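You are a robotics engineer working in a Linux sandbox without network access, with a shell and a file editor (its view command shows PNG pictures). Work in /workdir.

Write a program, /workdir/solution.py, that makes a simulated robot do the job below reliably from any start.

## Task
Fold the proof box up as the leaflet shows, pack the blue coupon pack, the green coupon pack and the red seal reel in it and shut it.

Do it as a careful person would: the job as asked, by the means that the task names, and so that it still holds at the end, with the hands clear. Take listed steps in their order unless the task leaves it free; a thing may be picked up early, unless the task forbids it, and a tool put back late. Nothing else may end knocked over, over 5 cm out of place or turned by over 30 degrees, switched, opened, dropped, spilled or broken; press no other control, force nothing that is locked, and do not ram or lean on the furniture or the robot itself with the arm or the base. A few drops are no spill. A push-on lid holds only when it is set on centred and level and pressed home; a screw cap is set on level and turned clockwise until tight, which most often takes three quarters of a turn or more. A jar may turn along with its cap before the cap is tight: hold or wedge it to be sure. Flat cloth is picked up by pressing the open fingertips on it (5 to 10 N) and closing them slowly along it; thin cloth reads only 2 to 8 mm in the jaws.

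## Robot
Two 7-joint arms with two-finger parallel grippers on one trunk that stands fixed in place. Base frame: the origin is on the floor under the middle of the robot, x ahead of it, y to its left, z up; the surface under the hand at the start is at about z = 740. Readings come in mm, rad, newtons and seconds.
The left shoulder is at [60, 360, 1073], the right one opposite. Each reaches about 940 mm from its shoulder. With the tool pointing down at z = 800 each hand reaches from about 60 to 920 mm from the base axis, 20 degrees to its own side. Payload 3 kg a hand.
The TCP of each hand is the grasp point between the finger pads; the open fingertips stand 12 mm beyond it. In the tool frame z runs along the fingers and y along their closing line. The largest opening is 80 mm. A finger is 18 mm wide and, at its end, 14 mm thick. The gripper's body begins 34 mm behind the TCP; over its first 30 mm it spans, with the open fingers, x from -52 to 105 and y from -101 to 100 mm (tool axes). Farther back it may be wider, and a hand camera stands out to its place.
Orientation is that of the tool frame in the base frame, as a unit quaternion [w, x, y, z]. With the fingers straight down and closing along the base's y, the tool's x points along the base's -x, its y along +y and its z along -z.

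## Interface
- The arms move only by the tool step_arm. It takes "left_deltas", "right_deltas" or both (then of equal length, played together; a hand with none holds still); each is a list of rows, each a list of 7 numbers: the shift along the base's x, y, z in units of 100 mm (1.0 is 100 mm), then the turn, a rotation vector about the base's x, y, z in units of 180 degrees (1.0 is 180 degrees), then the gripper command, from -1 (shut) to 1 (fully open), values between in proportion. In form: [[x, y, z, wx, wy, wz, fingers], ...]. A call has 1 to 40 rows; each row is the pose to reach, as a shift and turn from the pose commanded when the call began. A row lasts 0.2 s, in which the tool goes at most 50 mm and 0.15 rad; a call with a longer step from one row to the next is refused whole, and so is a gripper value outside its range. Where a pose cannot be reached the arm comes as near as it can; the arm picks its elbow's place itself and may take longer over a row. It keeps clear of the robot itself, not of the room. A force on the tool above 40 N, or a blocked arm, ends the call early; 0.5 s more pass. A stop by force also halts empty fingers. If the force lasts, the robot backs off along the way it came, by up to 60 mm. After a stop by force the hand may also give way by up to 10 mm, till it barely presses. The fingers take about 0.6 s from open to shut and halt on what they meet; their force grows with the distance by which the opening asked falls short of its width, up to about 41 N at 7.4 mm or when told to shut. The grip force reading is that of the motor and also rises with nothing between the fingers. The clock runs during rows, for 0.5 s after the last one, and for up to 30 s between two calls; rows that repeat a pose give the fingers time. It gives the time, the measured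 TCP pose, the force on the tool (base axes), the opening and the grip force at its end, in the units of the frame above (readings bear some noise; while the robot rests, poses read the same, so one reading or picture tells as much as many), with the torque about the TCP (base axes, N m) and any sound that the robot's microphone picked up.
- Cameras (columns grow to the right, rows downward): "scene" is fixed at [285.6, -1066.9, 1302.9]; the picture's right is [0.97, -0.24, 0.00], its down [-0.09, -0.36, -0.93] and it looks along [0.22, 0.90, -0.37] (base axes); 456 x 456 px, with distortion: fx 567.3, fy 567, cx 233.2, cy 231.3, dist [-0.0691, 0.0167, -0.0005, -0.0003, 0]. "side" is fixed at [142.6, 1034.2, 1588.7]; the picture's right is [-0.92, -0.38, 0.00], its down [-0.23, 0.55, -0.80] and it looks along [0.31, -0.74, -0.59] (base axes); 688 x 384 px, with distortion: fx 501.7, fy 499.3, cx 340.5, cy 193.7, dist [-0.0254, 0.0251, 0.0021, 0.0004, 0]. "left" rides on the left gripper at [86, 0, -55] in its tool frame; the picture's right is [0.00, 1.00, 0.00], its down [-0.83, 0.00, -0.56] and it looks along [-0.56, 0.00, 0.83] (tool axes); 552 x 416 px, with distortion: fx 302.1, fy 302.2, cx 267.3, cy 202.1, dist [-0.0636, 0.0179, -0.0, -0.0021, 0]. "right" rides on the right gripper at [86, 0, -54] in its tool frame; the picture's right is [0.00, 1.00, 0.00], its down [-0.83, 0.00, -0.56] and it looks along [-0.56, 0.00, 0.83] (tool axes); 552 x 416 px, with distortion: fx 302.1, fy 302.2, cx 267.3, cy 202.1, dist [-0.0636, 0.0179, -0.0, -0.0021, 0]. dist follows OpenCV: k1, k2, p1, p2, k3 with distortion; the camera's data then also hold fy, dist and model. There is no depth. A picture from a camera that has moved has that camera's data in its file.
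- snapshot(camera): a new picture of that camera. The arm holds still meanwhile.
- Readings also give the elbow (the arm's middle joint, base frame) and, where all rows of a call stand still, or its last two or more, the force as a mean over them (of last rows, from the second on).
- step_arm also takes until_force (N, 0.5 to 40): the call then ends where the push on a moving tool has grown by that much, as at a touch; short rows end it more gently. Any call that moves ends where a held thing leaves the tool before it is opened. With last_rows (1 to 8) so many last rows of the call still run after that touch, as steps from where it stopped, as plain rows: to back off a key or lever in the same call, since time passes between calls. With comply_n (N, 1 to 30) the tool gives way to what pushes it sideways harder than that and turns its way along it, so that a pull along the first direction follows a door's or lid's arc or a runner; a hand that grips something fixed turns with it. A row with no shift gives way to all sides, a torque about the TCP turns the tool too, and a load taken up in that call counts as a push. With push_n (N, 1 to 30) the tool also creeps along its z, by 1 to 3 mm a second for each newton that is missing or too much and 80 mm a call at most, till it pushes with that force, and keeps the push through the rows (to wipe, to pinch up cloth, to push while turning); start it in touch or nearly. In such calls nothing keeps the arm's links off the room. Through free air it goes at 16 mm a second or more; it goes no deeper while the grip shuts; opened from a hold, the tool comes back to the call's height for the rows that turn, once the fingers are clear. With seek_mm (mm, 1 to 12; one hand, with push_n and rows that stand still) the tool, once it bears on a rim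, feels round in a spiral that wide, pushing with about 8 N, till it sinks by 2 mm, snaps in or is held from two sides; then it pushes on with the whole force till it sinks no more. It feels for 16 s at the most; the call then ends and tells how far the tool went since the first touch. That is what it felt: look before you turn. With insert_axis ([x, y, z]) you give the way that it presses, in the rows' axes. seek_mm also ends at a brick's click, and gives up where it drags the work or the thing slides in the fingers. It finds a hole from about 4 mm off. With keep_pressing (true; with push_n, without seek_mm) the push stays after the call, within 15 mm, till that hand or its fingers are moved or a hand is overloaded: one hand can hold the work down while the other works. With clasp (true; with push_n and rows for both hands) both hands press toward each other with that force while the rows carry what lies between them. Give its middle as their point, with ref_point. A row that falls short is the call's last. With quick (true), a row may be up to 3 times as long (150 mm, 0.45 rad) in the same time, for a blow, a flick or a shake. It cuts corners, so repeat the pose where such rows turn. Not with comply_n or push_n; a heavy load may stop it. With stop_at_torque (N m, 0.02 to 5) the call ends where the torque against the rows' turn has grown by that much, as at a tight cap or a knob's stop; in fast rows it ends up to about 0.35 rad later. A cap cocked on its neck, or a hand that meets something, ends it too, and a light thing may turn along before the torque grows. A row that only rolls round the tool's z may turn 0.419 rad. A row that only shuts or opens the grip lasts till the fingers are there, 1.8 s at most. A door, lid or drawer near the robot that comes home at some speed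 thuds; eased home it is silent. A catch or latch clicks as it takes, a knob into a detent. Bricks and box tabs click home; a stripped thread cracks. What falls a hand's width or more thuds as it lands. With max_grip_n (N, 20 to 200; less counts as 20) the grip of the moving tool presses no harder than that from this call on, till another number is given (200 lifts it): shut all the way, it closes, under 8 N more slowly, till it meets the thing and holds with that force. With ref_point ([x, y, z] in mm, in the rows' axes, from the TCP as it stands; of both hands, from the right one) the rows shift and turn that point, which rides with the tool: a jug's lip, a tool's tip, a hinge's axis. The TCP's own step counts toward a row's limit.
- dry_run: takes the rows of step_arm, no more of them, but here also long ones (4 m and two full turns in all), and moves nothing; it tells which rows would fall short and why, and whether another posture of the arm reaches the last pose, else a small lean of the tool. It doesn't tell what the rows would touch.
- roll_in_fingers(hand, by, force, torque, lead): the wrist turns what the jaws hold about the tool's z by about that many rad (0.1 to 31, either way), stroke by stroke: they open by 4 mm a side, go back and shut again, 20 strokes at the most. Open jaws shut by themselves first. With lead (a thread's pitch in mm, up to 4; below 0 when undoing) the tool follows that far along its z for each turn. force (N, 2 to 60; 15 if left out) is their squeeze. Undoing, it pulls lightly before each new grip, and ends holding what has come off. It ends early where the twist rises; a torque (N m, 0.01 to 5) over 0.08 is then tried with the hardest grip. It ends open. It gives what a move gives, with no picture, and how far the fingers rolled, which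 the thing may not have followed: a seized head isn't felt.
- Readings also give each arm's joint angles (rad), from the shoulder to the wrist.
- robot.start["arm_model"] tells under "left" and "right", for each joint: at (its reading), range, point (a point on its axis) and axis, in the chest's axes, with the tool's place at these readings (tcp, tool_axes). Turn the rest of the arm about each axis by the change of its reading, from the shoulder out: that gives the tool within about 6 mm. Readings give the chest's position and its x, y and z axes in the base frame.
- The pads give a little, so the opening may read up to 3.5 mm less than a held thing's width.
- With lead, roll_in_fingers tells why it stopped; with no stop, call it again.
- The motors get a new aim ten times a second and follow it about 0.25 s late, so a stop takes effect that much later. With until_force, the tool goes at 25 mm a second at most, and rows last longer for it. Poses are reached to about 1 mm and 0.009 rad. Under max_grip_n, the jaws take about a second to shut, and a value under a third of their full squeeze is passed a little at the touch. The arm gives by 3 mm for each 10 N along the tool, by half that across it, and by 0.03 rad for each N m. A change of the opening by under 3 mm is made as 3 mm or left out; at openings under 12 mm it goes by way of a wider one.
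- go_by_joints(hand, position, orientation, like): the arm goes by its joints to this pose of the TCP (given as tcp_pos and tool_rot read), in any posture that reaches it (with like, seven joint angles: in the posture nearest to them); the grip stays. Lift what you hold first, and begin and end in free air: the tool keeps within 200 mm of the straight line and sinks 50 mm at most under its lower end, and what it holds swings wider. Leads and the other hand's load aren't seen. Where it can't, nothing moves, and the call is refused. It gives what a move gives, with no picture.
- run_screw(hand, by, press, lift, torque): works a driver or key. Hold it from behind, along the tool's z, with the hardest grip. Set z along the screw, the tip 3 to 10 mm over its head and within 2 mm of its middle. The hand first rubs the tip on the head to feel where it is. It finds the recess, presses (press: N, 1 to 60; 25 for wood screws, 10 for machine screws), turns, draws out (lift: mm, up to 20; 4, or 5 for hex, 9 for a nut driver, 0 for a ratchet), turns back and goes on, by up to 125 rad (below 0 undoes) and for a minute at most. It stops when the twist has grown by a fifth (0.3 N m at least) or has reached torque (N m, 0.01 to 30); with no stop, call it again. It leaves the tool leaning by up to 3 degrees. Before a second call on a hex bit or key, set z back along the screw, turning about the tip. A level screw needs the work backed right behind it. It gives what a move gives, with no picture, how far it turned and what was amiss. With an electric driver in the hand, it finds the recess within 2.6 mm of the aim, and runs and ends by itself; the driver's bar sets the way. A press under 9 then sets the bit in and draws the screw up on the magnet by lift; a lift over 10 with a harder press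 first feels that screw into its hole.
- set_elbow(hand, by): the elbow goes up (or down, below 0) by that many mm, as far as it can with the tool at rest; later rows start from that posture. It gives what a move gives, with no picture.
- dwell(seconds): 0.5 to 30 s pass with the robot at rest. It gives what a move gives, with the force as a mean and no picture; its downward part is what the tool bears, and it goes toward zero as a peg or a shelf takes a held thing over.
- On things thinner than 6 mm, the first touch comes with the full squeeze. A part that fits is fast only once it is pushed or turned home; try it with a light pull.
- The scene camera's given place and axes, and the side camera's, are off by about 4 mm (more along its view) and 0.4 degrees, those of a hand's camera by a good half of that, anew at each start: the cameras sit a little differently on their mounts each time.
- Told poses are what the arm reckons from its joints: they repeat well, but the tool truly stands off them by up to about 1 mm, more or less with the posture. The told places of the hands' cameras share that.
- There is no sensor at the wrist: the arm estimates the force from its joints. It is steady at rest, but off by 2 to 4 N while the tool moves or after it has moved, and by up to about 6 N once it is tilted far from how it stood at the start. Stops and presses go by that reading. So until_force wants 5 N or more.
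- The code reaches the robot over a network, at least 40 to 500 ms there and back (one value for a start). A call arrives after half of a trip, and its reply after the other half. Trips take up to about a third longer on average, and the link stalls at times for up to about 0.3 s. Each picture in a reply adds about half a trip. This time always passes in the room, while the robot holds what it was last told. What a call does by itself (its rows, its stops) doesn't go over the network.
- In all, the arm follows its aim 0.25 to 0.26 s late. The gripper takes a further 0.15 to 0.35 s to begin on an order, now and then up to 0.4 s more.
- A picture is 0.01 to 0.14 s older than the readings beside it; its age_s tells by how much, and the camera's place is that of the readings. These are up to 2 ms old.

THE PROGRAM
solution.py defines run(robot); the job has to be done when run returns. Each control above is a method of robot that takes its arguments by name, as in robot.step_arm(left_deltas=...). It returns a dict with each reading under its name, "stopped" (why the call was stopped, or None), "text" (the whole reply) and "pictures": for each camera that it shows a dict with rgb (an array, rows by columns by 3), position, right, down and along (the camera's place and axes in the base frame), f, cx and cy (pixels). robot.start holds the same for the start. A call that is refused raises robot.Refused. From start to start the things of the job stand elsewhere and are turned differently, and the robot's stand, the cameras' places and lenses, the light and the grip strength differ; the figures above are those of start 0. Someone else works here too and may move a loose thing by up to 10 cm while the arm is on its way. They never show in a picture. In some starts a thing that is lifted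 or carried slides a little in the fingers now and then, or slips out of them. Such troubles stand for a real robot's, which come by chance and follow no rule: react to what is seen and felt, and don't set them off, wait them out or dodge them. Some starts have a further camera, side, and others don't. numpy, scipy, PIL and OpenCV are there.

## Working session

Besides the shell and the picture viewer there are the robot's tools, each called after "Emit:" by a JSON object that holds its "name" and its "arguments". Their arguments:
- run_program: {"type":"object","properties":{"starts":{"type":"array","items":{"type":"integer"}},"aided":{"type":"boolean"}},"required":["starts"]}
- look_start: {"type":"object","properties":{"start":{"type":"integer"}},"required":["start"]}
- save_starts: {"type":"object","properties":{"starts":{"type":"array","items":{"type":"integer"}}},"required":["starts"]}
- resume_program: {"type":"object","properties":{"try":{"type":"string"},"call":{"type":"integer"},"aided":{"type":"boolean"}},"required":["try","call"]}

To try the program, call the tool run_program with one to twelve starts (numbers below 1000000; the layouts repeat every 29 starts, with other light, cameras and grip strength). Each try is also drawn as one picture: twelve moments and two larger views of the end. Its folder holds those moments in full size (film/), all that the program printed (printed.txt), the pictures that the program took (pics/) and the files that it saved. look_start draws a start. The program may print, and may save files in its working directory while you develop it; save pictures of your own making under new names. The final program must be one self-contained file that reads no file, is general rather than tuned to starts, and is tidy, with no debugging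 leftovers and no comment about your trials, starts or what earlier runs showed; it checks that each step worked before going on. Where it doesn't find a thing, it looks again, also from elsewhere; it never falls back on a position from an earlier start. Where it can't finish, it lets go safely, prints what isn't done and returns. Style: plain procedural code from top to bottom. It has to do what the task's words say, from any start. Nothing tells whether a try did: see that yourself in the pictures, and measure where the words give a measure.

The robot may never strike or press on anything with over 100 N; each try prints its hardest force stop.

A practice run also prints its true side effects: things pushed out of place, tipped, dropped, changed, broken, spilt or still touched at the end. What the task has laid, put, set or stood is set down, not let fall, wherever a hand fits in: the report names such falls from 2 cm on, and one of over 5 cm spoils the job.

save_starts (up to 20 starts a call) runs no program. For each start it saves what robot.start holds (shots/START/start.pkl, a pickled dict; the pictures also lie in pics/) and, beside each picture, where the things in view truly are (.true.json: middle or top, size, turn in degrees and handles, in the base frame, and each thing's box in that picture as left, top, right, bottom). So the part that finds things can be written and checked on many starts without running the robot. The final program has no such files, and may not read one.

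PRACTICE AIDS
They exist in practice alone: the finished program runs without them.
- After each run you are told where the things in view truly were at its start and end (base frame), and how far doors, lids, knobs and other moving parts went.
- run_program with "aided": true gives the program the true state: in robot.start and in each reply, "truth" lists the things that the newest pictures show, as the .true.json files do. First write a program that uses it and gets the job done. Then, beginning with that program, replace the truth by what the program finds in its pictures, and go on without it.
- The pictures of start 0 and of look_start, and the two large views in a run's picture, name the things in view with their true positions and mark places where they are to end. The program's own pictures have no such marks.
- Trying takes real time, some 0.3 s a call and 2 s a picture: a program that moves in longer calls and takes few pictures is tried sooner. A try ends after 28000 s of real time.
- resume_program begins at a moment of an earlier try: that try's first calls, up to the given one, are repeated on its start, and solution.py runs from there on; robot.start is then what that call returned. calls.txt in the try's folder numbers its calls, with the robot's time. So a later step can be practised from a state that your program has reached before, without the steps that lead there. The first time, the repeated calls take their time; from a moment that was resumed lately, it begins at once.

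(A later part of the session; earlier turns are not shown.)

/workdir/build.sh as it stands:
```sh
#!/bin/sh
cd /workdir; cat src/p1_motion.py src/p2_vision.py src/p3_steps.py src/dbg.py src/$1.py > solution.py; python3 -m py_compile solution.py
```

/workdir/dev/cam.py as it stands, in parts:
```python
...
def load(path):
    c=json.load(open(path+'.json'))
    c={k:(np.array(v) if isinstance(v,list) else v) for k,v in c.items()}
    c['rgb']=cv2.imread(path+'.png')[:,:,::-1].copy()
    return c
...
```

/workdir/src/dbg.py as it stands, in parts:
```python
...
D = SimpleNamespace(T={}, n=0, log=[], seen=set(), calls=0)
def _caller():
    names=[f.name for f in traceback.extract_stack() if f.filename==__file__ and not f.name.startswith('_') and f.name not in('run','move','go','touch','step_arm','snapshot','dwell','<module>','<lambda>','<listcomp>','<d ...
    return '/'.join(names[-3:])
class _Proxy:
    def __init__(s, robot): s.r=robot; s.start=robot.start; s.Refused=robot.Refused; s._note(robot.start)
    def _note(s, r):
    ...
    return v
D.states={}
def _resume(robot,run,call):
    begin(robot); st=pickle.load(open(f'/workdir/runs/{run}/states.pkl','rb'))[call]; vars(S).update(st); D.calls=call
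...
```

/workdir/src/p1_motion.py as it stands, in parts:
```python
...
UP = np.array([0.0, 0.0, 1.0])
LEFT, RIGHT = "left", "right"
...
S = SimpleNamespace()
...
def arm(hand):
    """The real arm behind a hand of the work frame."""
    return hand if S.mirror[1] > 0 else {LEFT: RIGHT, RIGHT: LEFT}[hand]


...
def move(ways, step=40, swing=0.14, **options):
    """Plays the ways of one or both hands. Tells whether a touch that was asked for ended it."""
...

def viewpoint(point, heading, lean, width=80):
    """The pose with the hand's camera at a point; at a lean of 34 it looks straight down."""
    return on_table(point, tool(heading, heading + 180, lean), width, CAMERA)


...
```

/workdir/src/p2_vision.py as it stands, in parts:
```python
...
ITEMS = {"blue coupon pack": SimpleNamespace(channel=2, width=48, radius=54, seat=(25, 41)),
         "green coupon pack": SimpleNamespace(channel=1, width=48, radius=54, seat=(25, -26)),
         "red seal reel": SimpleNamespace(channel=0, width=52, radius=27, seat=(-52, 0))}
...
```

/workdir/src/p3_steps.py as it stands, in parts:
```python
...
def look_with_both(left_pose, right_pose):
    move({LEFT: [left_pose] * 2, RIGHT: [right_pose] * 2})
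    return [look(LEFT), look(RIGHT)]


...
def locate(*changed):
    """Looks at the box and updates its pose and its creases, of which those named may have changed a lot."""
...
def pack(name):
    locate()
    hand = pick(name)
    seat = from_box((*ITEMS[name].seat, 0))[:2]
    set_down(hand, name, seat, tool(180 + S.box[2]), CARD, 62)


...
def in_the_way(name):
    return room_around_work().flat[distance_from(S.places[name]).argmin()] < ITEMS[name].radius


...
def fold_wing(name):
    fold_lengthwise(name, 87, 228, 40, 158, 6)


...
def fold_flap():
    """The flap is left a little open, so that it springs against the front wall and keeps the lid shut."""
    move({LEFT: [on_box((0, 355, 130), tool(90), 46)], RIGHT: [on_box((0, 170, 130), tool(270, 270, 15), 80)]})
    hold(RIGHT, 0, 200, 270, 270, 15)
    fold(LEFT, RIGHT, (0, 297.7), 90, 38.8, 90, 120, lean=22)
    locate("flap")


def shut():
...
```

Emit:
{"name": "resume_program", "arguments": {"try": "runs/054_start23", "call": 1}}

```text
start 23: the program ran to its end; ended at 19 s after 33 calls; force stops 0; side effects: none; picture: runs/059_start23/film.png
truly, at the start (base frame, mm): proof box middle [379.0, -131.0, 741.0], turned -10.0 degrees; blue coupon pack middle [337.0, 336.0, 750.0], turned -132.0 degrees; proof box inside top [380.0, -129.0, 743.0], turned -10.0 degrees; green coupon pack middle [329.0, 477.0, 750.0], turned -114.0 degrees; red seal reel middle [490.0, -344.0, 751.0], turned -74.0 degrees; proof box right front ear middle [474.0, -261.0, 741.0], turned to -0.0 degrees (shut 90.0, open 0.0); leaflet middle [682.0, 134.0, 873.0], turned -83.0 degrees; proof box right side middle [493.0, -150.0, 741.0], turned to 0.0 degrees (shut 90.0, open 0.0); proof box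 lid flap middle [433.0, 182.0, 741.0], turned to 0.0 degrees (shut 90.0, open 0.0); proof box front wall middle [361.0, -240.0, 741.0], turned to -0.0 degrees (shut 90.0, open 0.0); proof box wall top middle [356.0, -267.0, 741.0], turned to -0.0 degrees (shut 90.0, open 0.0); proof box inner wall middle [352.0, -293.0, 741.0], turned to 0.0 degrees (shut 90.0, open 0.0); proof box right back ear middle [512.0, -41.0, 741.0], turned to 0.0 degrees (shut 90.0, open 0.0); proof box lid middle [416.0, 83.0, 741.0], turned to 0.0 degrees (shut 90.0, open 0.0); proof box right lid wing middle [521.0, 68.0, 741.0], turned to 0.0 degrees (shut 90.0, open 0.0); proof box back wall middle [398.0, -21.0, 741.0], turned to -0.0 degrees (shut 90.0, open 0.0)
truly, at the end (base frame, mm): proof box middle [379.0, -131.0, 741.0], turned -10.0 degrees; blue coupon pack middle [337.0, 336.0, 750.0], turned -132.0 degrees; proof box inside top [380.0, -129.0, 743.0], turned -10.0 degrees; green coupon pack middle [329.0, 477.0, 750.0], turned -114.0 degrees; red seal reel middle [490.0, -344.0, 751.0], turned -74.0 degrees; leaflet middle [682.0, 134.0, 873.0], turned -83.0 degrees; proof box right lid wing middle [521.0, 68.0, 741.0], turned to 0.0 degrees (shut 90.0, open 0.0); proof box right side middle [493.0, -150.0, 741.0], turned to 0.0 degrees (shut 90.0, open 0.0); proof box right back ear middle [512.0, -41.0, 741.0], turned to 0.0 degrees (shut 90.0, open 0.0); proof box lid flap middle [433.0, 182.0, 741.0], turned to 0.0 degrees (shut 90.0, open 0.0); proof box right front ear middle [474.0, -261.0, 741.0], turned to -0.0 degrees (shut 90.0, open 0.0); proof box lid middle [416.0, 83.0, 741.0], turned to 0.0 degrees (shut 90.0, open 0.0); proof box back wall middle [398.0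, -21.0, 741.0], turned to -0.0 degrees (shut 90.0, open 0.0); proof box front wall middle [361.0, -240.0, 741.0], turned to -0.0 degrees (shut 90.0, open 0.0); proof box wall top middle [356.0, -267.0, 741.0], turned to -0.0 degrees (shut 90.0, open 0.0); proof box left lid wing middle [313.0, 104.0, 741.0], turned to 0.0 degrees (shut 90.0, open 0.0)
truly, parts that move: proof box right front ear turns from 90 (shut) to 0 (open) degrees: -0 at the start, -0 to -0 on the way, -0 at the end; proof box right side turns from 90 (shut) to 0 (open) degrees: 0 at the start, 0 to 0 on the way, 0 at the end; proof box lid flap turns from 90 (shut) to 0 (open) degrees: 0 at the start, 0 to 0 on the way, 0 at the end; proof box front wall turns from 90 (shut) to 0 (open) degrees: -0 at the start, -0 to -0 on the way, -0 at the end; proof box wall top turns from 90 (shut) to 0 (open) degrees: -0 at the start, -0 to -0 on the way, -0 at the end; proof box inner wall turns from 90 (shut) to 0 (open) degrees: 0 at the start, 0 to 0 on the way, 0 at the end; proof box right back ear turns from 90 (shut) to 0 (open) degrees: 0 at the start, 0 to 0 on the way, 0 at the end; proof box lid turns from 90 (shut) to 0 (open) degrees: 0 at the start, 0 to 0 on the way, 0 at the end
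400 -1 [(90, 20, 'ok'), (114, 0, 'ok'), (114, 20, 'ok'), (135, 0, 'ok'), (135, 20, 'ok')]
400 1 [(90, 20, 'ok'), (114, 0, 'ok'), (114, 20, 'ok'), (135, 0, 'ok'), (135, 20, 'ok')]
500 -1 [(90, 20, 'ok'), (114, 0, 'ok'), (114, 20, 'ok'), (135, 0, 'ok'), (135, 20, 'ok')]
500 1 [(90, 20, 'ok'), (114, 0, 'ok'), (114, 20, 'ok'), (135, 0, 'ok'), (135, 20, 'ok')]
570 -1 [(90, 20, [(4, 'other arm', 6)]), (114, 0, 'ok'), (114, 20, [(4, 'other arm', 5)]), (135, 0, 'ok'), (135, 20, [(4, 'other arm', 4)])]
570 1 [(90, 20, 'ok'), (114, 0, 'ok'), (114, 20, 'ok'), (135, 0, 'ok'), (135, 20, 'ok')]
```

```bash
cd /workdir; sed -n '226,228p' runs/057_start22/calls.txt; cat > src/t3.py <<'E'
def run(robot):
    _resume(robot,'057_start22',227)
    try:
        fold_wing('near wing'); fold_wing('far wing'); fold_flap()
        for n in ITEMS: pack(n)
        locate(); shut()
    except Trouble as e:
        print('TROUBLE',D.calls,e); print([(f.name,f.lineno) for f in traceback.extract_tb(e.__traceback__)]); robot.snapshot(camera='scene')
E
./build.sh t3
```

```text
226 360.8 s snapshot
227 360.9 s snapshot
228 364.3 s step_arm
```

Emit:
{"name": "resume_program", "arguments": {"try": "runs/057_start22", "call": 227, "aided": true}}

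```text
start 22: the program ran to its end; ended at 370 s after 7 calls; force stops 0; side effects: proof box lid is still touched; picture: runs/060_start22/film.png
truly, at the start (base frame, mm): proof box middle [510.0, -61.0, 741.0], turned 1.0 degrees; blue coupon pack middle [430.0, 335.0, 750.0], turned 130.0 degrees; proof box inside top [510.0, -59.0, 743.0], turned 1.0 degrees; green coupon pack middle [722.0, 280.0, 750.0], turned 160.0 degrees; red seal reel middle [462.0, -420.0, 751.0], turned 150.0 degrees; leaflet middle [796.0, -174.0, 873.0], turned -97.0 degrees; proof box right front ear middle [627.0, -172.0, 741.0], turned to -0.0 degrees (shut 90.0, open 0.0); proof box inner wall middle [512.0, -226.0, 741.0], turned to 0.0 degrees (shut 90.0, open 0.0); proof box wall top middle [512.0, -199.0, 741.0], turned to -0.0 degrees (shut 90.0, open 0.0); proof box front wall middle [511.0, -172.0, 741.0], turned to -0.0 degrees (shut 90.0, open 0.0); proof box lid flap middle [506.0, 256.0, 741.0], turned to 0.0 degrees (shut 90.0, open 0.0); proof box lid middle [507.0, 155.0, 741.0], turned to 0.0 degrees (shut 90.0, open 0.0); proof box right side middle [626.0, -60.0, 741.0], turned to 0.0 degrees (shut 90.0, open 0.0); proof box left lid wing middle [402.0, 157.0, 741.0], turned to 0.0 degrees (shut 90.0, open 0.0); proof box left front ear middle [396.0, -175.0, 741.0], turned to -0.0 degrees (shut 90.0, open 0.0); proof box right lid wing middle [613.0, 160.0, 741.0], turned to 0.0 degrees (shut 90.0, open 0.0)
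truly, at the end (base frame, mm): proof box middle [506.0, -109.0, 746.0], turned 0.0 degrees; blue coupon pack middle [430.0, 335.0, 750.0], turned 130.0 degrees; proof box inside top [506.0, -108.0, 748.0], turned 0.0 degrees; green coupon pack middle [722.0, 280.0, 750.0], turned 160.0 degrees; red seal reel middle [462.0, -420.0, 751.0], turned 150.0 degrees; proof box lid middle [506.0, 107.0, 741.0], turned to 0.6 degrees (shut 90.0, open 0.0); proof box right lid wing middle [612.0, 109.0, 741.0], turned to 0.2 degrees (shut 90.0, open 0.0); proof box left lid wing middle [401.0, 110.0, 742.0], turned to 0.2 degrees (shut 90.0, open 0.0); proof box lid flap middle [507.0, 208.0, 742.0], turned to 1.0 degrees (shut 90.0, open 0.0); proof box back wall middle [506.0, 1.0, 742.0], turned to 2.2 degrees (shut 90.0, open 0.0); proof box right back ear middle [571.0, -24.0, 766.0], turned to 86.8 degrees (shut 90.0, open 0.0); proof box left back ear middle [441.0, -23.0, 766.0], turned to 87.3 degrees (shut 90.0, open 0.0); proof box left side middle [414.0, -108.0, 771.0], turned to 89.2 degrees (shut 90.0, open 0.0); proof box right side middle [597.0, -109.0, 770.0], turned to 89.2 degrees (shut 90.0, open 0.0); proof box inner wall middle [505.0, -188.0, 775.0], turned to 90.8 degrees (shut 90.0, open 0.0); proof box right front ear middle [568.0, -192.0, 775.0], turned to 89.6 degrees (shut 90.0, open 0.0)
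truly, parts that move: proof box right front ear turns from 90 (shut) to 0 (open) degrees: -0 at the start, -0 to 90.7 on the way, 89.6 at the end; proof box inner wall turns from 90 (shut) to 0 (open) degrees: 0 at the start, 0 to 90.8 on the way, 90.8 at the end; proof box wall top turns from 90 (shut) to 0 (open) degrees: -0 at the start, -0 to 88.4 on the way, 88.3 at the end; proof box front wall turns from 90 (shut) to 0 (open) degrees: -0 at the start, -0 to 90.6 on the way, 89.4 at the end; proof box lid flap turns from 90 (shut) to 0 (open) degrees: 0 at the start, 0 to 3.1 on the way, 1 at the end; proof box lid turns from 90 (shut) to 0 (open) degrees: 0 at the start, 0 to 38.8 on the way, 0.6 at the end; proof box right side turns from 90 (shut) to 0 (open) degrees: 0 at the start, 0 to 89.2 on the way, 89.2 at the end; proof box left lid wing turns from 90 (shut) to 0 (open) degrees: 0 at the start, 0 to 0.2 on the way, 0.2 at the end
  #233 [370] fold_lengthwise/fold/pry  right hand out of reach, approached as far as the arm can: row 1 (row 1: the arm would meet the other arm; short by 9.0 mm and 0.105 rad) ('r', [371.0, 118.0, 811.0], [-0.7, 2.5, -1.9])
TROUBLE 233 a pose is out of reach
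[('run', 1148), ('fold_wing', 873), ('fold_lengthwise', 863), ('fold', 840), ('pry', 799), ('go', 160), ('move', 155)]
```

```bash
cd /workdir; python3 - <<'E'
import pickle,numpy as np
for d in ('056_start22','057_start22'):
    for e in pickle.load(open(f'runs/{d}/log.pkl','rb'))[::2]:
        r=e['reply']; print(e['call'],e['who'][:22].ljust(22),np.round(r['left_tcp_pos']),np.round(r['left_elbow']),np.round(r['left_joint angles'],1),'|',np.round(r['right_elbow']),np.round(r['right_joint angles'],1))
d=pickle.load(open('shots/22/start.pkl','rb'))
print(d['arm_model']['left'])
E
```

```text
2 find_box_anew/survey   [ 481.  360. 1108.] [  25.  366. 1398.] [ 0.1 -0.4 -0.   2.3 -0.   1.2  0. ] | [  25. -362. 1398.] [ 0.  -0.4 -0.   2.3 -0.   1.2  0. ]
5 find_box_anew/survey   [ 521.  149. 1108.] [ 103.  334. 1396.] [ 0.2 -0.1  0.2  2.1  0.1  1.2  0.4] | [ 103. -333. 1396.] [ 0.2 -0.1  0.2  2.1  0.1  1.2  0.4]
8 find_box_anew/survey   [ 450.  230. 1101.] [  97.  346. 1397.] [ 0.2 -0.1  0.1  2.1  0.1  1.6  0.2] | [  96. -344. 1397.] [ 0.1 -0.1  0.1  2.1  0.1  1.6  0.2]
11 locate/locate          [525. 154. 975.] [ 177.  320. 1375.] [0.2 0.1 0.2 2.1 0.1 1.1 0.3] | [ 191. -309. 1368.] [0.2 0.2 0.2 2.1 0.1 1.1 0.4]
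22 slide_box/locate/locat [513. 101. 975.] [ 182.  306. 1371.] [0.3 0.2 0.2 2.1 0.1 1.1 0.4] | [ 168. -324. 1379.] [0.1 0.1 0.3 2.2 0.1 1.1 0.3]
25 calibrate_cameras      [517. 108. 975.] [ 183.  307. 1371.] [0.3 0.2 0.2 2.1 0.1 1.1 0.4] | [ 172. -323. 1378.] [0.1 0.1 0.3 2.2 0.1 1.1 0.4]
28 calibrate_cameras      [500. 157. 955.] [ 130.  327. 1390.] [ 0.2 -0.   0.2  2.4  0.   0.7 -1.1] | [ 119. -337. 1393.] [ 0.1 -0.1  0.2  2.5  0.   0.7 -1.3]
31 calibrate_cameras      [500. 156. 835.] [ 214.  307. 1356.] [ 0.2  0.3  0.2  2.4 -0.1  0.4 -1.1] | [ 210. -330. 1362.] [ 0.1  0.2  0.2  2.5 -0.1  0.4 -1.2]
35 locate/locate          [515. 108. 974.] [ 180.  306. 1372.] [0.3 0.2 0.1 2.1 0.1 1.1 0.4] | [ 170. -321. 1378.] [0.2 0.1 0.2 2.2 0.1 1.1 0.3]
66 fold_lengthwise/locate [517. 108. 974.] [ 180.  304. 1371.] [0.4 0.2 0.1 2.1 0.1 1.1 0.4] | [ 171. -321. 1378.] [0.2 0.1 0.2 2.2 0.1 1.1 0.4]
96 fold_lengthwise/locate [517. 108. 975.] [ 182.  307. 1371.] [0.3 0.2 0.1 2.1 0.1 1.1 0.4] | [ 172. -320. 1377.] [0.2 0.1 0.2 2.1 0.1 1.1 0.3]
130 fold_ears/locate/locat [517. 108. 975.] [ 182.  307. 1371.] [0.3 0.2 0.2 2.1 0.1 1.1 0.4] | [ 175. -325. 1377.] [0.1 0.1 0.3 2.1 0.1 1.1 0.4]
158 raise_front/locate/loc [518. 108. 975.] [ 183.  309. 1371.] [0.3 0.2 0.2 2.1 0.1 1.1 0.4] | [ 176. -328. 1377.] [0.  0.1 0.4 2.1 0.1 1.1 0.4]
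181 roll_front/locate/loca [520. 108. 975.] [ 185.  308. 1370.] [0.3 0.2 0.2 2.1 0.1 1.1 0.4] | [ 174. -319. 1376.] [0.2 0.1 0.2 2.1 0.1 1.1 0.3]
184 survey                 [ 481.  360. 1108.] [  26.  366. 1398.] [ 0.1 -0.4 -0.   2.3 -0.   1.3  0. ] | [  26. -366. 1398.] [ 0.1 -0.4 -0.   2.3 -0.   1.3  0. ]
187 survey                 [ 521.  149. 1108.] [ 104.  334. 1396.] [ 0.2 -0.1  0.2  2.1  0.1  1.3  0.4] | [ 103. -334. 1396.] [ 0.2 -0.1  0.2  2.1  0.1  1.2  0.4]
190 survey                 [ 450.  230. 1102.] [  97.  346. 1397.] [ 0.1 -0.1  0.1  2.1  0.1  1.6  0.2] | [  98. -346. 1397.] [ 0.2 -0.1  0.1  2.1  0.1  1.6  0.2]
193 locate/locate          [519. 108. 974.] [ 185.  309. 1370.] [0.3 0.2 0.2 2.1 0.1 1.1 0.4] | [ 173. -320. 1377.] [0.2 0.1 0.2 2.1 0.1 1.1 0.4]
216 fold_back_wall         [507. -90. 950.] [ 247.  313. 1337.] [-0.1  0.4  0.9  2.2  0.4  0.3 -1.3] | [ 252. -342. 1337.] [ 0.   0.4  0.2  2.4  1.3  0.6 -2.5]
227 fold_back_wall/locate/ [520. 106. 975.] [ 107.  110. 1278.] [-1.4 -0.8  1.7  2.   0.9  1.5 -0.1] | [ 173. -320. 1377.] [0.2 0.1 0.2 2.1 0.1 1.1 0.4]
{'at': [0.17279, -0.29758, 0.12933, 2.42287, 0.04451, 1.01491, 0.27297], 'range': [[-2.86234, 2.86234], [-1.72788, 1.72788], [-2.86234, 2.86234], [0.10472, 3.03687], [-2.86234, 2.86234], [-0.57596, 3.12414], [-3.64774, 2.07694]], 'point': [[60.0, 360.0, 0.0], [60.0, 360.0, 0.0], [-31.3, 375.9, 302.1], [44.0, 352.0, 326.1], [398.9, 248.8, 193.3], [398.9, 248.8, 193.3], [483.6, 225.1, 86.2]], 'axis': [[0.0, 0.0, -1.0], [0.1719, 0.9851, 0.0], [0.2888, -0.0504, -0.9561], [0.2919, 0.9557, 0.0378], [-0.8177, 0.2289, 0.5282], [0.2695, 0.963, 0.0], [0.0005, -0.0002, 1.0]], 'slides': [False, False, False, False, False, False, False], 'tcp': [483.6, 225.2, -13.8], 'tool_axes': [[-1.0, 0.0, 0.0005], [0.0, 1.0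, 0.0002], [-0.0005, 0.0002, -1.0]]}
```

```bash
cd /workdir; python3 - <<'E'
p='src/p1_motion.py'; s=open(p).read()
s=s.replace('''def viewpoint(''','''def elbow_swing(hand):
    """How far the elbow stands beside the upright plane through the shoulder and the hand."""
    shoulder = np.array(S.robot.start["arm_model"][arm(hand)]["point"][0]) + S.reply["chest position"]
    reach = np.cross(np.array(S.reply[arm(hand) + "_tcp_pos"]) - shoulder, UP)
    return abs((S.reply[arm(hand) + "_elbow"] - shoulder) @ reach) / np.linalg.norm(reach)


def raise_elbows():
    """An elbow that has swung aside would get in the other arm's way."""
    for hand in (LEFT, RIGHT):
        if elbow_swing(hand) > 50:
            S.reply = S.robot.set_elbow(hand=arm(hand), by=250)


def viewpoint(''')
open(p,'w').write(s)
p='src/p3_steps.py'; s=open(p).read()
s=s.replace('''    move({LEFT: [left_pose] * 2, RIGHT: [right_pose] * 2})
''','''    move({LEFT: [left_pose] * 2, RIGHT: [right_pose] * 2})
    raise_elbows()
''')
open(p,'w').write(s)
p='src/dbg.py'; s=open(p).read()
s=s.replace('''            return r
        return call''','''            if name!='snapshot' and name!='dry_run' and 'left_elbow' in r:
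                S.reply=r
                for h in (LEFT,RIGHT):
                    e=elbow_swing(h)
                    if abs(e-D.sw.get(h,0))>70: print(f'  #{D.calls} {_caller()} {name} {h} elbow swing {e:.0f}',r[arm(h)+'_joint angles']); D.sw[h]=e
            return r
        return call''')
s=s.replace("D.states={}","D.states={}; D.sw={}")
s=s.replace("def __init__(s, robot): s.r=robot; s.start=robot.start;","def __init__(s, robot): s.r=robot; s.start=dict(robot.start); s.start.setdefault('arm_model',{'left':{'point':[[60,360,0]]},'right':{'point':[[60,-360,0]]}});")
open(p,'w').write(s)
E
sed -i "s/^        fold_wing('near wing');/        locate(); fold_wing('near wing');/" src/t3.py; ./build.sh t3
```

```text
(no output)
```

Emit:
{"name": "resume_program", "arguments": {"try": "runs/057_start22", "call": 227, "aided": true}}

```text
start 22: the program ran to its end; ended at 472 s after 75 calls; force stops 0; side effects: proof box lid is still touched; picture: runs/061_start22/film.png
truly, at the start (base frame, mm): proof box middle [510.0, -61.0, 741.0], turned 1.0 degrees; blue coupon pack middle [430.0, 335.0, 750.0], turned 130.0 degrees; proof box inside top [510.0, -59.0, 743.0], turned 1.0 degrees; green coupon pack middle [722.0, 280.0, 750.0], turned 160.0 degrees; red seal reel middle [462.0, -420.0, 751.0], turned 150.0 degrees; leaflet middle [796.0, -174.0, 873.0], turned -97.0 degrees; proof box right front ear middle [627.0, -172.0, 741.0], turned to -0.0 degrees (shut 90.0, open 0.0); proof box inner wall middle [512.0, -226.0, 741.0], turned to 0.0 degrees (shut 90.0, open 0.0); proof box wall top middle [512.0, -199.0, 741.0], turned to -0.0 degrees (shut 90.0, open 0.0); proof box front wall middle [511.0, -172.0, 741.0], turned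 to -0.0 degrees (shut 90.0, open 0.0); proof box lid flap middle [506.0, 256.0, 741.0], turned to 0.0 degrees (shut 90.0, open 0.0); proof box lid middle [507.0, 155.0, 741.0], turned to 0.0 degrees (shut 90.0, open 0.0); proof box right side middle [626.0, -60.0, 741.0], turned to 0.0 degrees (shut 90.0, open 0.0); proof box left lid wing middle [402.0, 157.0, 741.0], turned to 0.0 degrees (shut 90.0, open 0.0); proof box left front ear middle [396.0, -175.0, 741.0], turned to -0.0 degrees (shut 90.0, open 0.0); proof box right lid wing middle [613.0, 160.0, 741.0], turned to 0.0 degrees (shut 90.0, open 0.0)
truly, at the end (base frame, mm): proof box middle [508.0, -108.0, 750.0], turned 0.0 degrees; blue coupon pack middle [430.0, 335.0, 750.0], turned 130.0 degrees; proof box inside top [508.0, -106.0, 752.0], turned 0.0 degrees; green coupon pack middle [722.0, 280.0, 750.0], turned 160.0 degrees; red seal reel middle [462.0, -420.0, 751.0], turned 150.0 degrees; proof box lid middle [507.0, 108.0, 741.0], turned to 2.0 degrees (shut 90.0, open 0.0); proof box lid flap middle [507.0, 209.0, 742.0], turned to 0.9 degrees (shut 90.0, open 0.0); proof box left lid wing middle [420.0, 110.0, 760.0], turned to 89.4 degrees (shut 90.0, open 0.0); proof box right lid wing middle [594.0, 111.0, 760.0], turned to 89.9 degrees (shut 90.0, open 0.0); proof box back wall middle [508.0, 2.0, 742.0], turned to 2.8 degrees (shut 90.0, open 0.0); proof box left back ear middle [443.0, -22.0, 768.0], turned to 87.2 degrees (shut 90.0, open 0.0); proof box right back ear middle [573.0, -22.0, 768.0], turned to 86.7 degrees (shut 90.0, open 0.0); proof box left side middle [416.0, -107.0, 775.0], turned to 89.1 degrees (shut 90.0, open 0.0); proof box right side middle [600.0, -106.0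, 775.0], turned to 89.1 degrees (shut 90.0, open 0.0); proof box inner wall middle [508.0, -186.0, 782.0], turned to 90.9 degrees (shut 90.0, open 0.0); proof box wall top middle [508.0, -187.0, 806.0], turned to 88.3 degrees (shut 90.0, open 0.0)
truly, parts that move: proof box right front ear turns from 90 (shut) to 0 (open) degrees: -0 at the start, -0 to 89.6 on the way, 89.6 at the end; proof box inner wall turns from 90 (shut) to 0 (open) degrees: 0 at the start, 0 to 90.9 on the way, 90.9 at the end; proof box wall top turns from 90 (shut) to 0 (open) degrees: -0 at the start, -0 to 88.3 on the way, 88.3 at the end; proof box front wall turns from 90 (shut) to 0 (open) degrees: -0 at the start, -0 to 89.4 on the way, 89.4 at the end; proof box lid flap turns from 90 (shut) to 0 (open) degrees: 0 at the start, 0 to 1 on the way, 0.9 at the end; proof box lid turns from 90 (shut) to 0 (open) degrees: 0 at the start, 0 to 4.4 on the way, 2 at the end; proof box right side turns from 90 (shut) to 0 (open) degrees: 0 at the start, 0 to 89.2 on the way, 89.1 at the end; proof box left lid wing turns from 90 (shut) to 0 (open) degrees: 0 at the start, 0 to 152 on the way, 89.4 at the end
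  #228 locate/locate step_arm left elbow swing 196 [-1.433, -0.843, 1.663, 1.99, 0.874, 1.494, -0.122]
  #229 locate/locate/raise_elbows set_elbow left elbow swing 52 [-1.857, -0.274, 2.279, 2.051, 0.339, 1.182, 0.243]
#231 locate: [ 507.3 -109.7    0.3] err [ 1.6 -0.8  0.2] | bw=-1 lid=8 ns=90 fs=91 | TRUE fw=89 iw=91 ls=89 lid=4 lf=1 rbe=87 rfe=90 rs=89 wt=88
  #237 fold_lengthwise/fold/pry step_arm right elbow swing 79 [0.569, 0.648, 0.394, 2.114, -0.553, 0.461, 1.319]
  #257 fold_wing/fold_lengthwise step_arm right elbow swing 3 [0.78, 0.08, 0.037, 2.592, -0.885, 0.333, 1.634]
#261 fold_wing/fold_lengthwise: [ 508.  -111.     0.6] err [ 0.3 -1.9  0.6] | bw=3 lid=6 ns=91 nw=98 fs=89 | TRUE fw=89 iw=91 llw=90 ls=89 lid=4 lf=1 rbe=87 rfe=90 rs=89 wt=88
  #267 fold_lengthwise/fold/pry step_arm left elbow swing 123 [-2.147, -0.908, 2.484, 1.777, 0.813, 0.757, -0.024]
#290 fold_wing/fold_lengthwise: [ 508.  -110.6    0.6] err [ 0.4 -2.   0.3] | bw=7 lid=1 ns=92 nw=98 fs=89 fw=92 | TRUE fw=89 iw=91 llw=89 ls=89 lid=4 lf=1 rbe=87 rfe=90 rlw=90 rs=89 wt=88
  #291 fold_flap step_arm left elbow swing 33 [-2.023, -0.131, 2.299, 2.531, 0.19, 0.534, -1.454]
  #296 fold_flap/fold/pry step_arm left elbow swing 171 [-1.887, -0.688, 2.309, 2.398, 1.169, 0.531, -2.059]
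  #301 [472] fold_flap/fold/pry  left hand out of reach, approached as far as the arm can: row 3 (row 3: the arm would meet the other arm; short by 4.0 mm and 0.0 rad) ('l', [504.0, 242.0, 753.0], [0.4, 0.2, -1.2])
TROUBLE 301 a pose is out of reach
[('run', 1168), ('fold_flap', 1067), ('fold', 855), ('pry', 824), ('go', 160), ('move', 155)]
```

```bash
cd /workdir && wc -l src/* && cat build.sh
```

```text
   67 src/dbg.py
  215 src/p1_motion.py
  333 src/p2_vision.py
  549 src/p3_steps.py
    7 src/t1.py
   24 src/t2.py
    8 src/t3.py
   21 src/t4.py
 1224 total
#!/bin/sh
cd /workdir; cat src/p1_motion.py src/p2_vision.py src/p3_steps.py src/dbg.py src/$1.py > solution.py; python3 -m py_compile solution.py
```

```bash
cd /workdir && cat src/p1_motion.py
```

```text
"""Folds the proof box from its flat blank, packs the coupon packs and the reel in it and shuts it.

Work frame: the base frame, moved up to the table top and mirrored if need be so that the
blank's lid lies to the left. Box frame: origin in the middle of the box's bottom, Y toward
the lid, X away from the robot. Lengths are in mm, angles in degrees, forces in newtons.
A pose is (TCP position, tool axes, opening) in the work frame.
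"""
from types import SimpleNamespace

import cv2
import numpy as np
from scipy.optimize import least_squares
from scipy.spatial.transform import Rotation

TABLE_Z = 740.0
UP = np.array([0.0, 0.0, 1.0])
LEFT, RIGHT = "left", "right"
TIP = (0, 0, 12)
CAMERA = (86, 0, -55)

S = SimpleNamespace()


class Trouble(Exception):
    """A step did not go as it should."""


# ---------------------------------------------------------------- frames

def toward(angle):
    return np.array([np.cos(np.radians(angle)), np.sin(np.radians(angle)), 0.0])


def turn(axis, angle):
    return Rotation.from_rotvec(np.asarray(axis, float) * np.radians(angle)).as_matrix()


def cos_sin(angle):
    return np.cos(np.radians(angle)), np.sin(np.radians(angle))


def tool(heading, lean_to=0, lean=0):
    """Fingers down, camera toward `heading`, the hand's body leaning toward `lean_to`."""
    x = toward(heading)
    return turn(toward(lean_to + 90), lean) @ np.column_stack([x, np.cross(-UP, x), -UP])


def on_table(point, axes, width, at=TIP):
    """The pose that puts the tool's point `at` on a point of the work frame."""
    return np.asarray(point, float) - axes @ np.asarray(at, float), axes, width


def from_box(points, box=None):
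    x, y, yaw = S.box if box is None else box
    return np.asarray(points, float) @ turn(UP, yaw).T + [x, y, 0]


def to_box(points, box=None):
    x, y, yaw = S.box if box is None else box
    return (np.asarray(points, float) - [x, y, 0]) @ turn(UP, yaw)


def on_box(point, axes, width, at=TIP):
    """As on_table, with the point and the axes given in the box frame."""
    return on_table(from_box(point), turn(UP, S.box[2]) @ axes, width, at)


def arm(hand):
    """The real arm behind a hand of the work frame."""
    return hand if S.mirror[1] > 0 else {LEFT: RIGHT, RIGHT: LEFT}[hand]


def measured(hand):
    w, x, y, z = S.reply[arm(hand) + "_tool_rot"]
    axes = Rotation.from_quat([x, y, z, w]).as_matrix() * np.outer(S.mirror, S.mirror)
    return (np.array(S.reply[arm(hand) + "_tcp_pos"]) - UP * TABLE_Z) * S.mirror, axes


def force(hand):
    return np.array(S.reply[arm(hand) + "_force"]) * S.mirror


def opening(hand):
    return S.reply[arm(hand) + "_width"]


def tip(hand, at=TIP):
    """Where a point of the tool is, in the box frame."""
    position, axes = measured(hand)
    return to_box(position + axes @ np.asarray(at, float))


def resync(hand):
    S.aim[hand] = (*measured(hand), S.aim[hand][2])


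def shifted(hand, shift=(0, 0, 0), width=None):
    """The hand's present aim, shifted along the box's axes."""
    position, axes, now = S.aim[hand]
    return position + turn(UP, S.box[2]) @ np.asarray(shift, float), axes, now if width is None else width


def set_mirror(sign):
    widths = {arm(hand): S.aim[hand][2] for hand in S.aim}
    S.mirror = np.array([1.0, sign, 1.0])
    S.aim = {hand: (*measured(hand), widths[arm(hand)]) for hand in S.aim}


# ---------------------------------------------------------------- moves

def rows_along(ways, step, swing):
    """Cuts each hand's way into rows, so that the hands pass their waypoints together."""
    count = max(len(way) for way in ways.values())
    ways = {hand: [S.aim[hand]] + way + way[-1:] * (count - len(way)) for hand, way in ways.items()}
    rows = {hand: [] for hand in ways}
    for i in range(count):
        turns = {hand: Rotation.from_matrix(way[i + 1][1] @ way[i][1].T).as_rotvec() for hand, way in ways.items()}
        parts = max(max(np.linalg.norm(way[i + 1][0] - way[i][0]) / step, np.linalg.norm(turns[hand]) / swing)
                    for hand, way in ways.items())
        parts = max(1, int(np.ceil(parts - 1e-6)))
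        for hand, way in ways.items():
            (p0, axes, w0), (p1, _, w1) = way[i], way[i + 1]
            for t in np.arange(1, parts + 1) / parts:
                turned = Rotation.from_rotvec(turns[hand] * t).as_matrix() @ axes
                rows[hand].append((p0 + (p1 - p0) * t, turned, w0 + (w1 - w0) * t))
    return rows


def row_for(hand, pose):
    position, axes, width = pose
    spin = Rotation.from_matrix(axes @ S.aim[hand][1].T).as_rotvec() * S.mirror * S.mirror[1]
    grip = np.clip(width / 40 - 1, -1, 1)
    return [float(v) for v in (*((position - S.aim[hand][0]) * S.mirror / 100), *(spin / np.pi), grip)]


def move(ways, step=40, swing=0.14, **options):
    """Plays the ways of one or both hands. Tells whether a touch that was asked for ended it."""
    rows = rows_along(ways, step, swing)
    for first in range(0, max(map(len, rows.values())), 40):
        part = {hand: poses[first:first + 40] for hand, poses in rows.items()}
        deltas = {arm(hand) + "_deltas": [row_for(hand, pose) for pose in poses] for hand, poses in part.items()}
        try:
            S.reply = S.robot.step_arm(**deltas, **options)
        except S.robot.Refused as refusal:
            raise Trouble(f"a move was refused: {refusal}")
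        stopped, short = S.reply["stopped"], "out of reach" in S.reply["text"]
        S.clicks += S.reply["text"].count("click")
        for hand, poses in part.items():
            S.aim[hand] = poses[-1]
            if stopped or short or "push_n" in options:
                resync(hand)
        if stopped and "as much as was asked" in stopped:
            return True
        if stopped or short:
            raise Trouble(stopped or "a pose is out of reach")
    return False


def go(hand, *poses, **options):
    return move({hand: list(poses)}, **options)


def touch(hand, pose, push=6, step=1.5):
    return go(hand, pose, until_force=push, step=step)


def wait(seconds):
    S.reply = S.robot.dwell(seconds=seconds)


def grip(hand, width, **options):
    go(hand, *[shifted(hand, width=width)] * 3, **options)


def press(hand):
    """Bears down on what the hand touches, and keeps doing so while the other hand works."""
    go(hand, *[shifted(hand)] * 3, push_n=22, keep_pressing=True, insert_axis=[0, 0, -1])


def let_up(hand, back=0):
    """Ends a press."""
    go(hand, shifted(hand, (0, back, 17)), step=5)
    resync(hand)


def rise(hand, height):
    go(hand, shifted(hand, UP * max(0, height - tip(hand)[2])))


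def elbow_swing(hand):
    """How far the elbow stands beside the upright plane through the shoulder and the hand."""
    shoulder = np.array(S.robot.start["arm_model"][arm(hand)]["point"][0]) + S.reply["chest position"]
    reach = np.cross(np.array(S.reply[arm(hand) + "_tcp_pos"]) - shoulder, UP)
    return abs((S.reply[arm(hand) + "_elbow"] - shoulder) @ reach) / np.linalg.norm(reach)


def raise_elbows():
    """An elbow that has swung aside would get in the other arm's way."""
    for hand in (LEFT, RIGHT):
        if elbow_swing(hand) > 50:
            S.reply = S.robot.set_elbow(hand=arm(hand), by=250)


def viewpoint(point, heading, lean, width=80):
    """The pose with the hand's camera at a point; at a lean of 34 it looks straight down."""
    return on_table(point, tool(heading, heading + 180, lean), width, CAMERA)


def begin(robot):
    S.robot, S.reply, S.mirror = robot, robot.start, np.ones(3)
    if "left_tcp_pos" not in S.reply:
        wait(0.5)
    S.aim = {hand: (*measured(hand), min(80, opening(hand))) for hand in (LEFT, RIGHT)}
    S.box, S.clicks = np.zeros(3), 0
    S.mount, S.grey = {LEFT: np.zeros(6), RIGHT: np.zeros(6)}, {}
```

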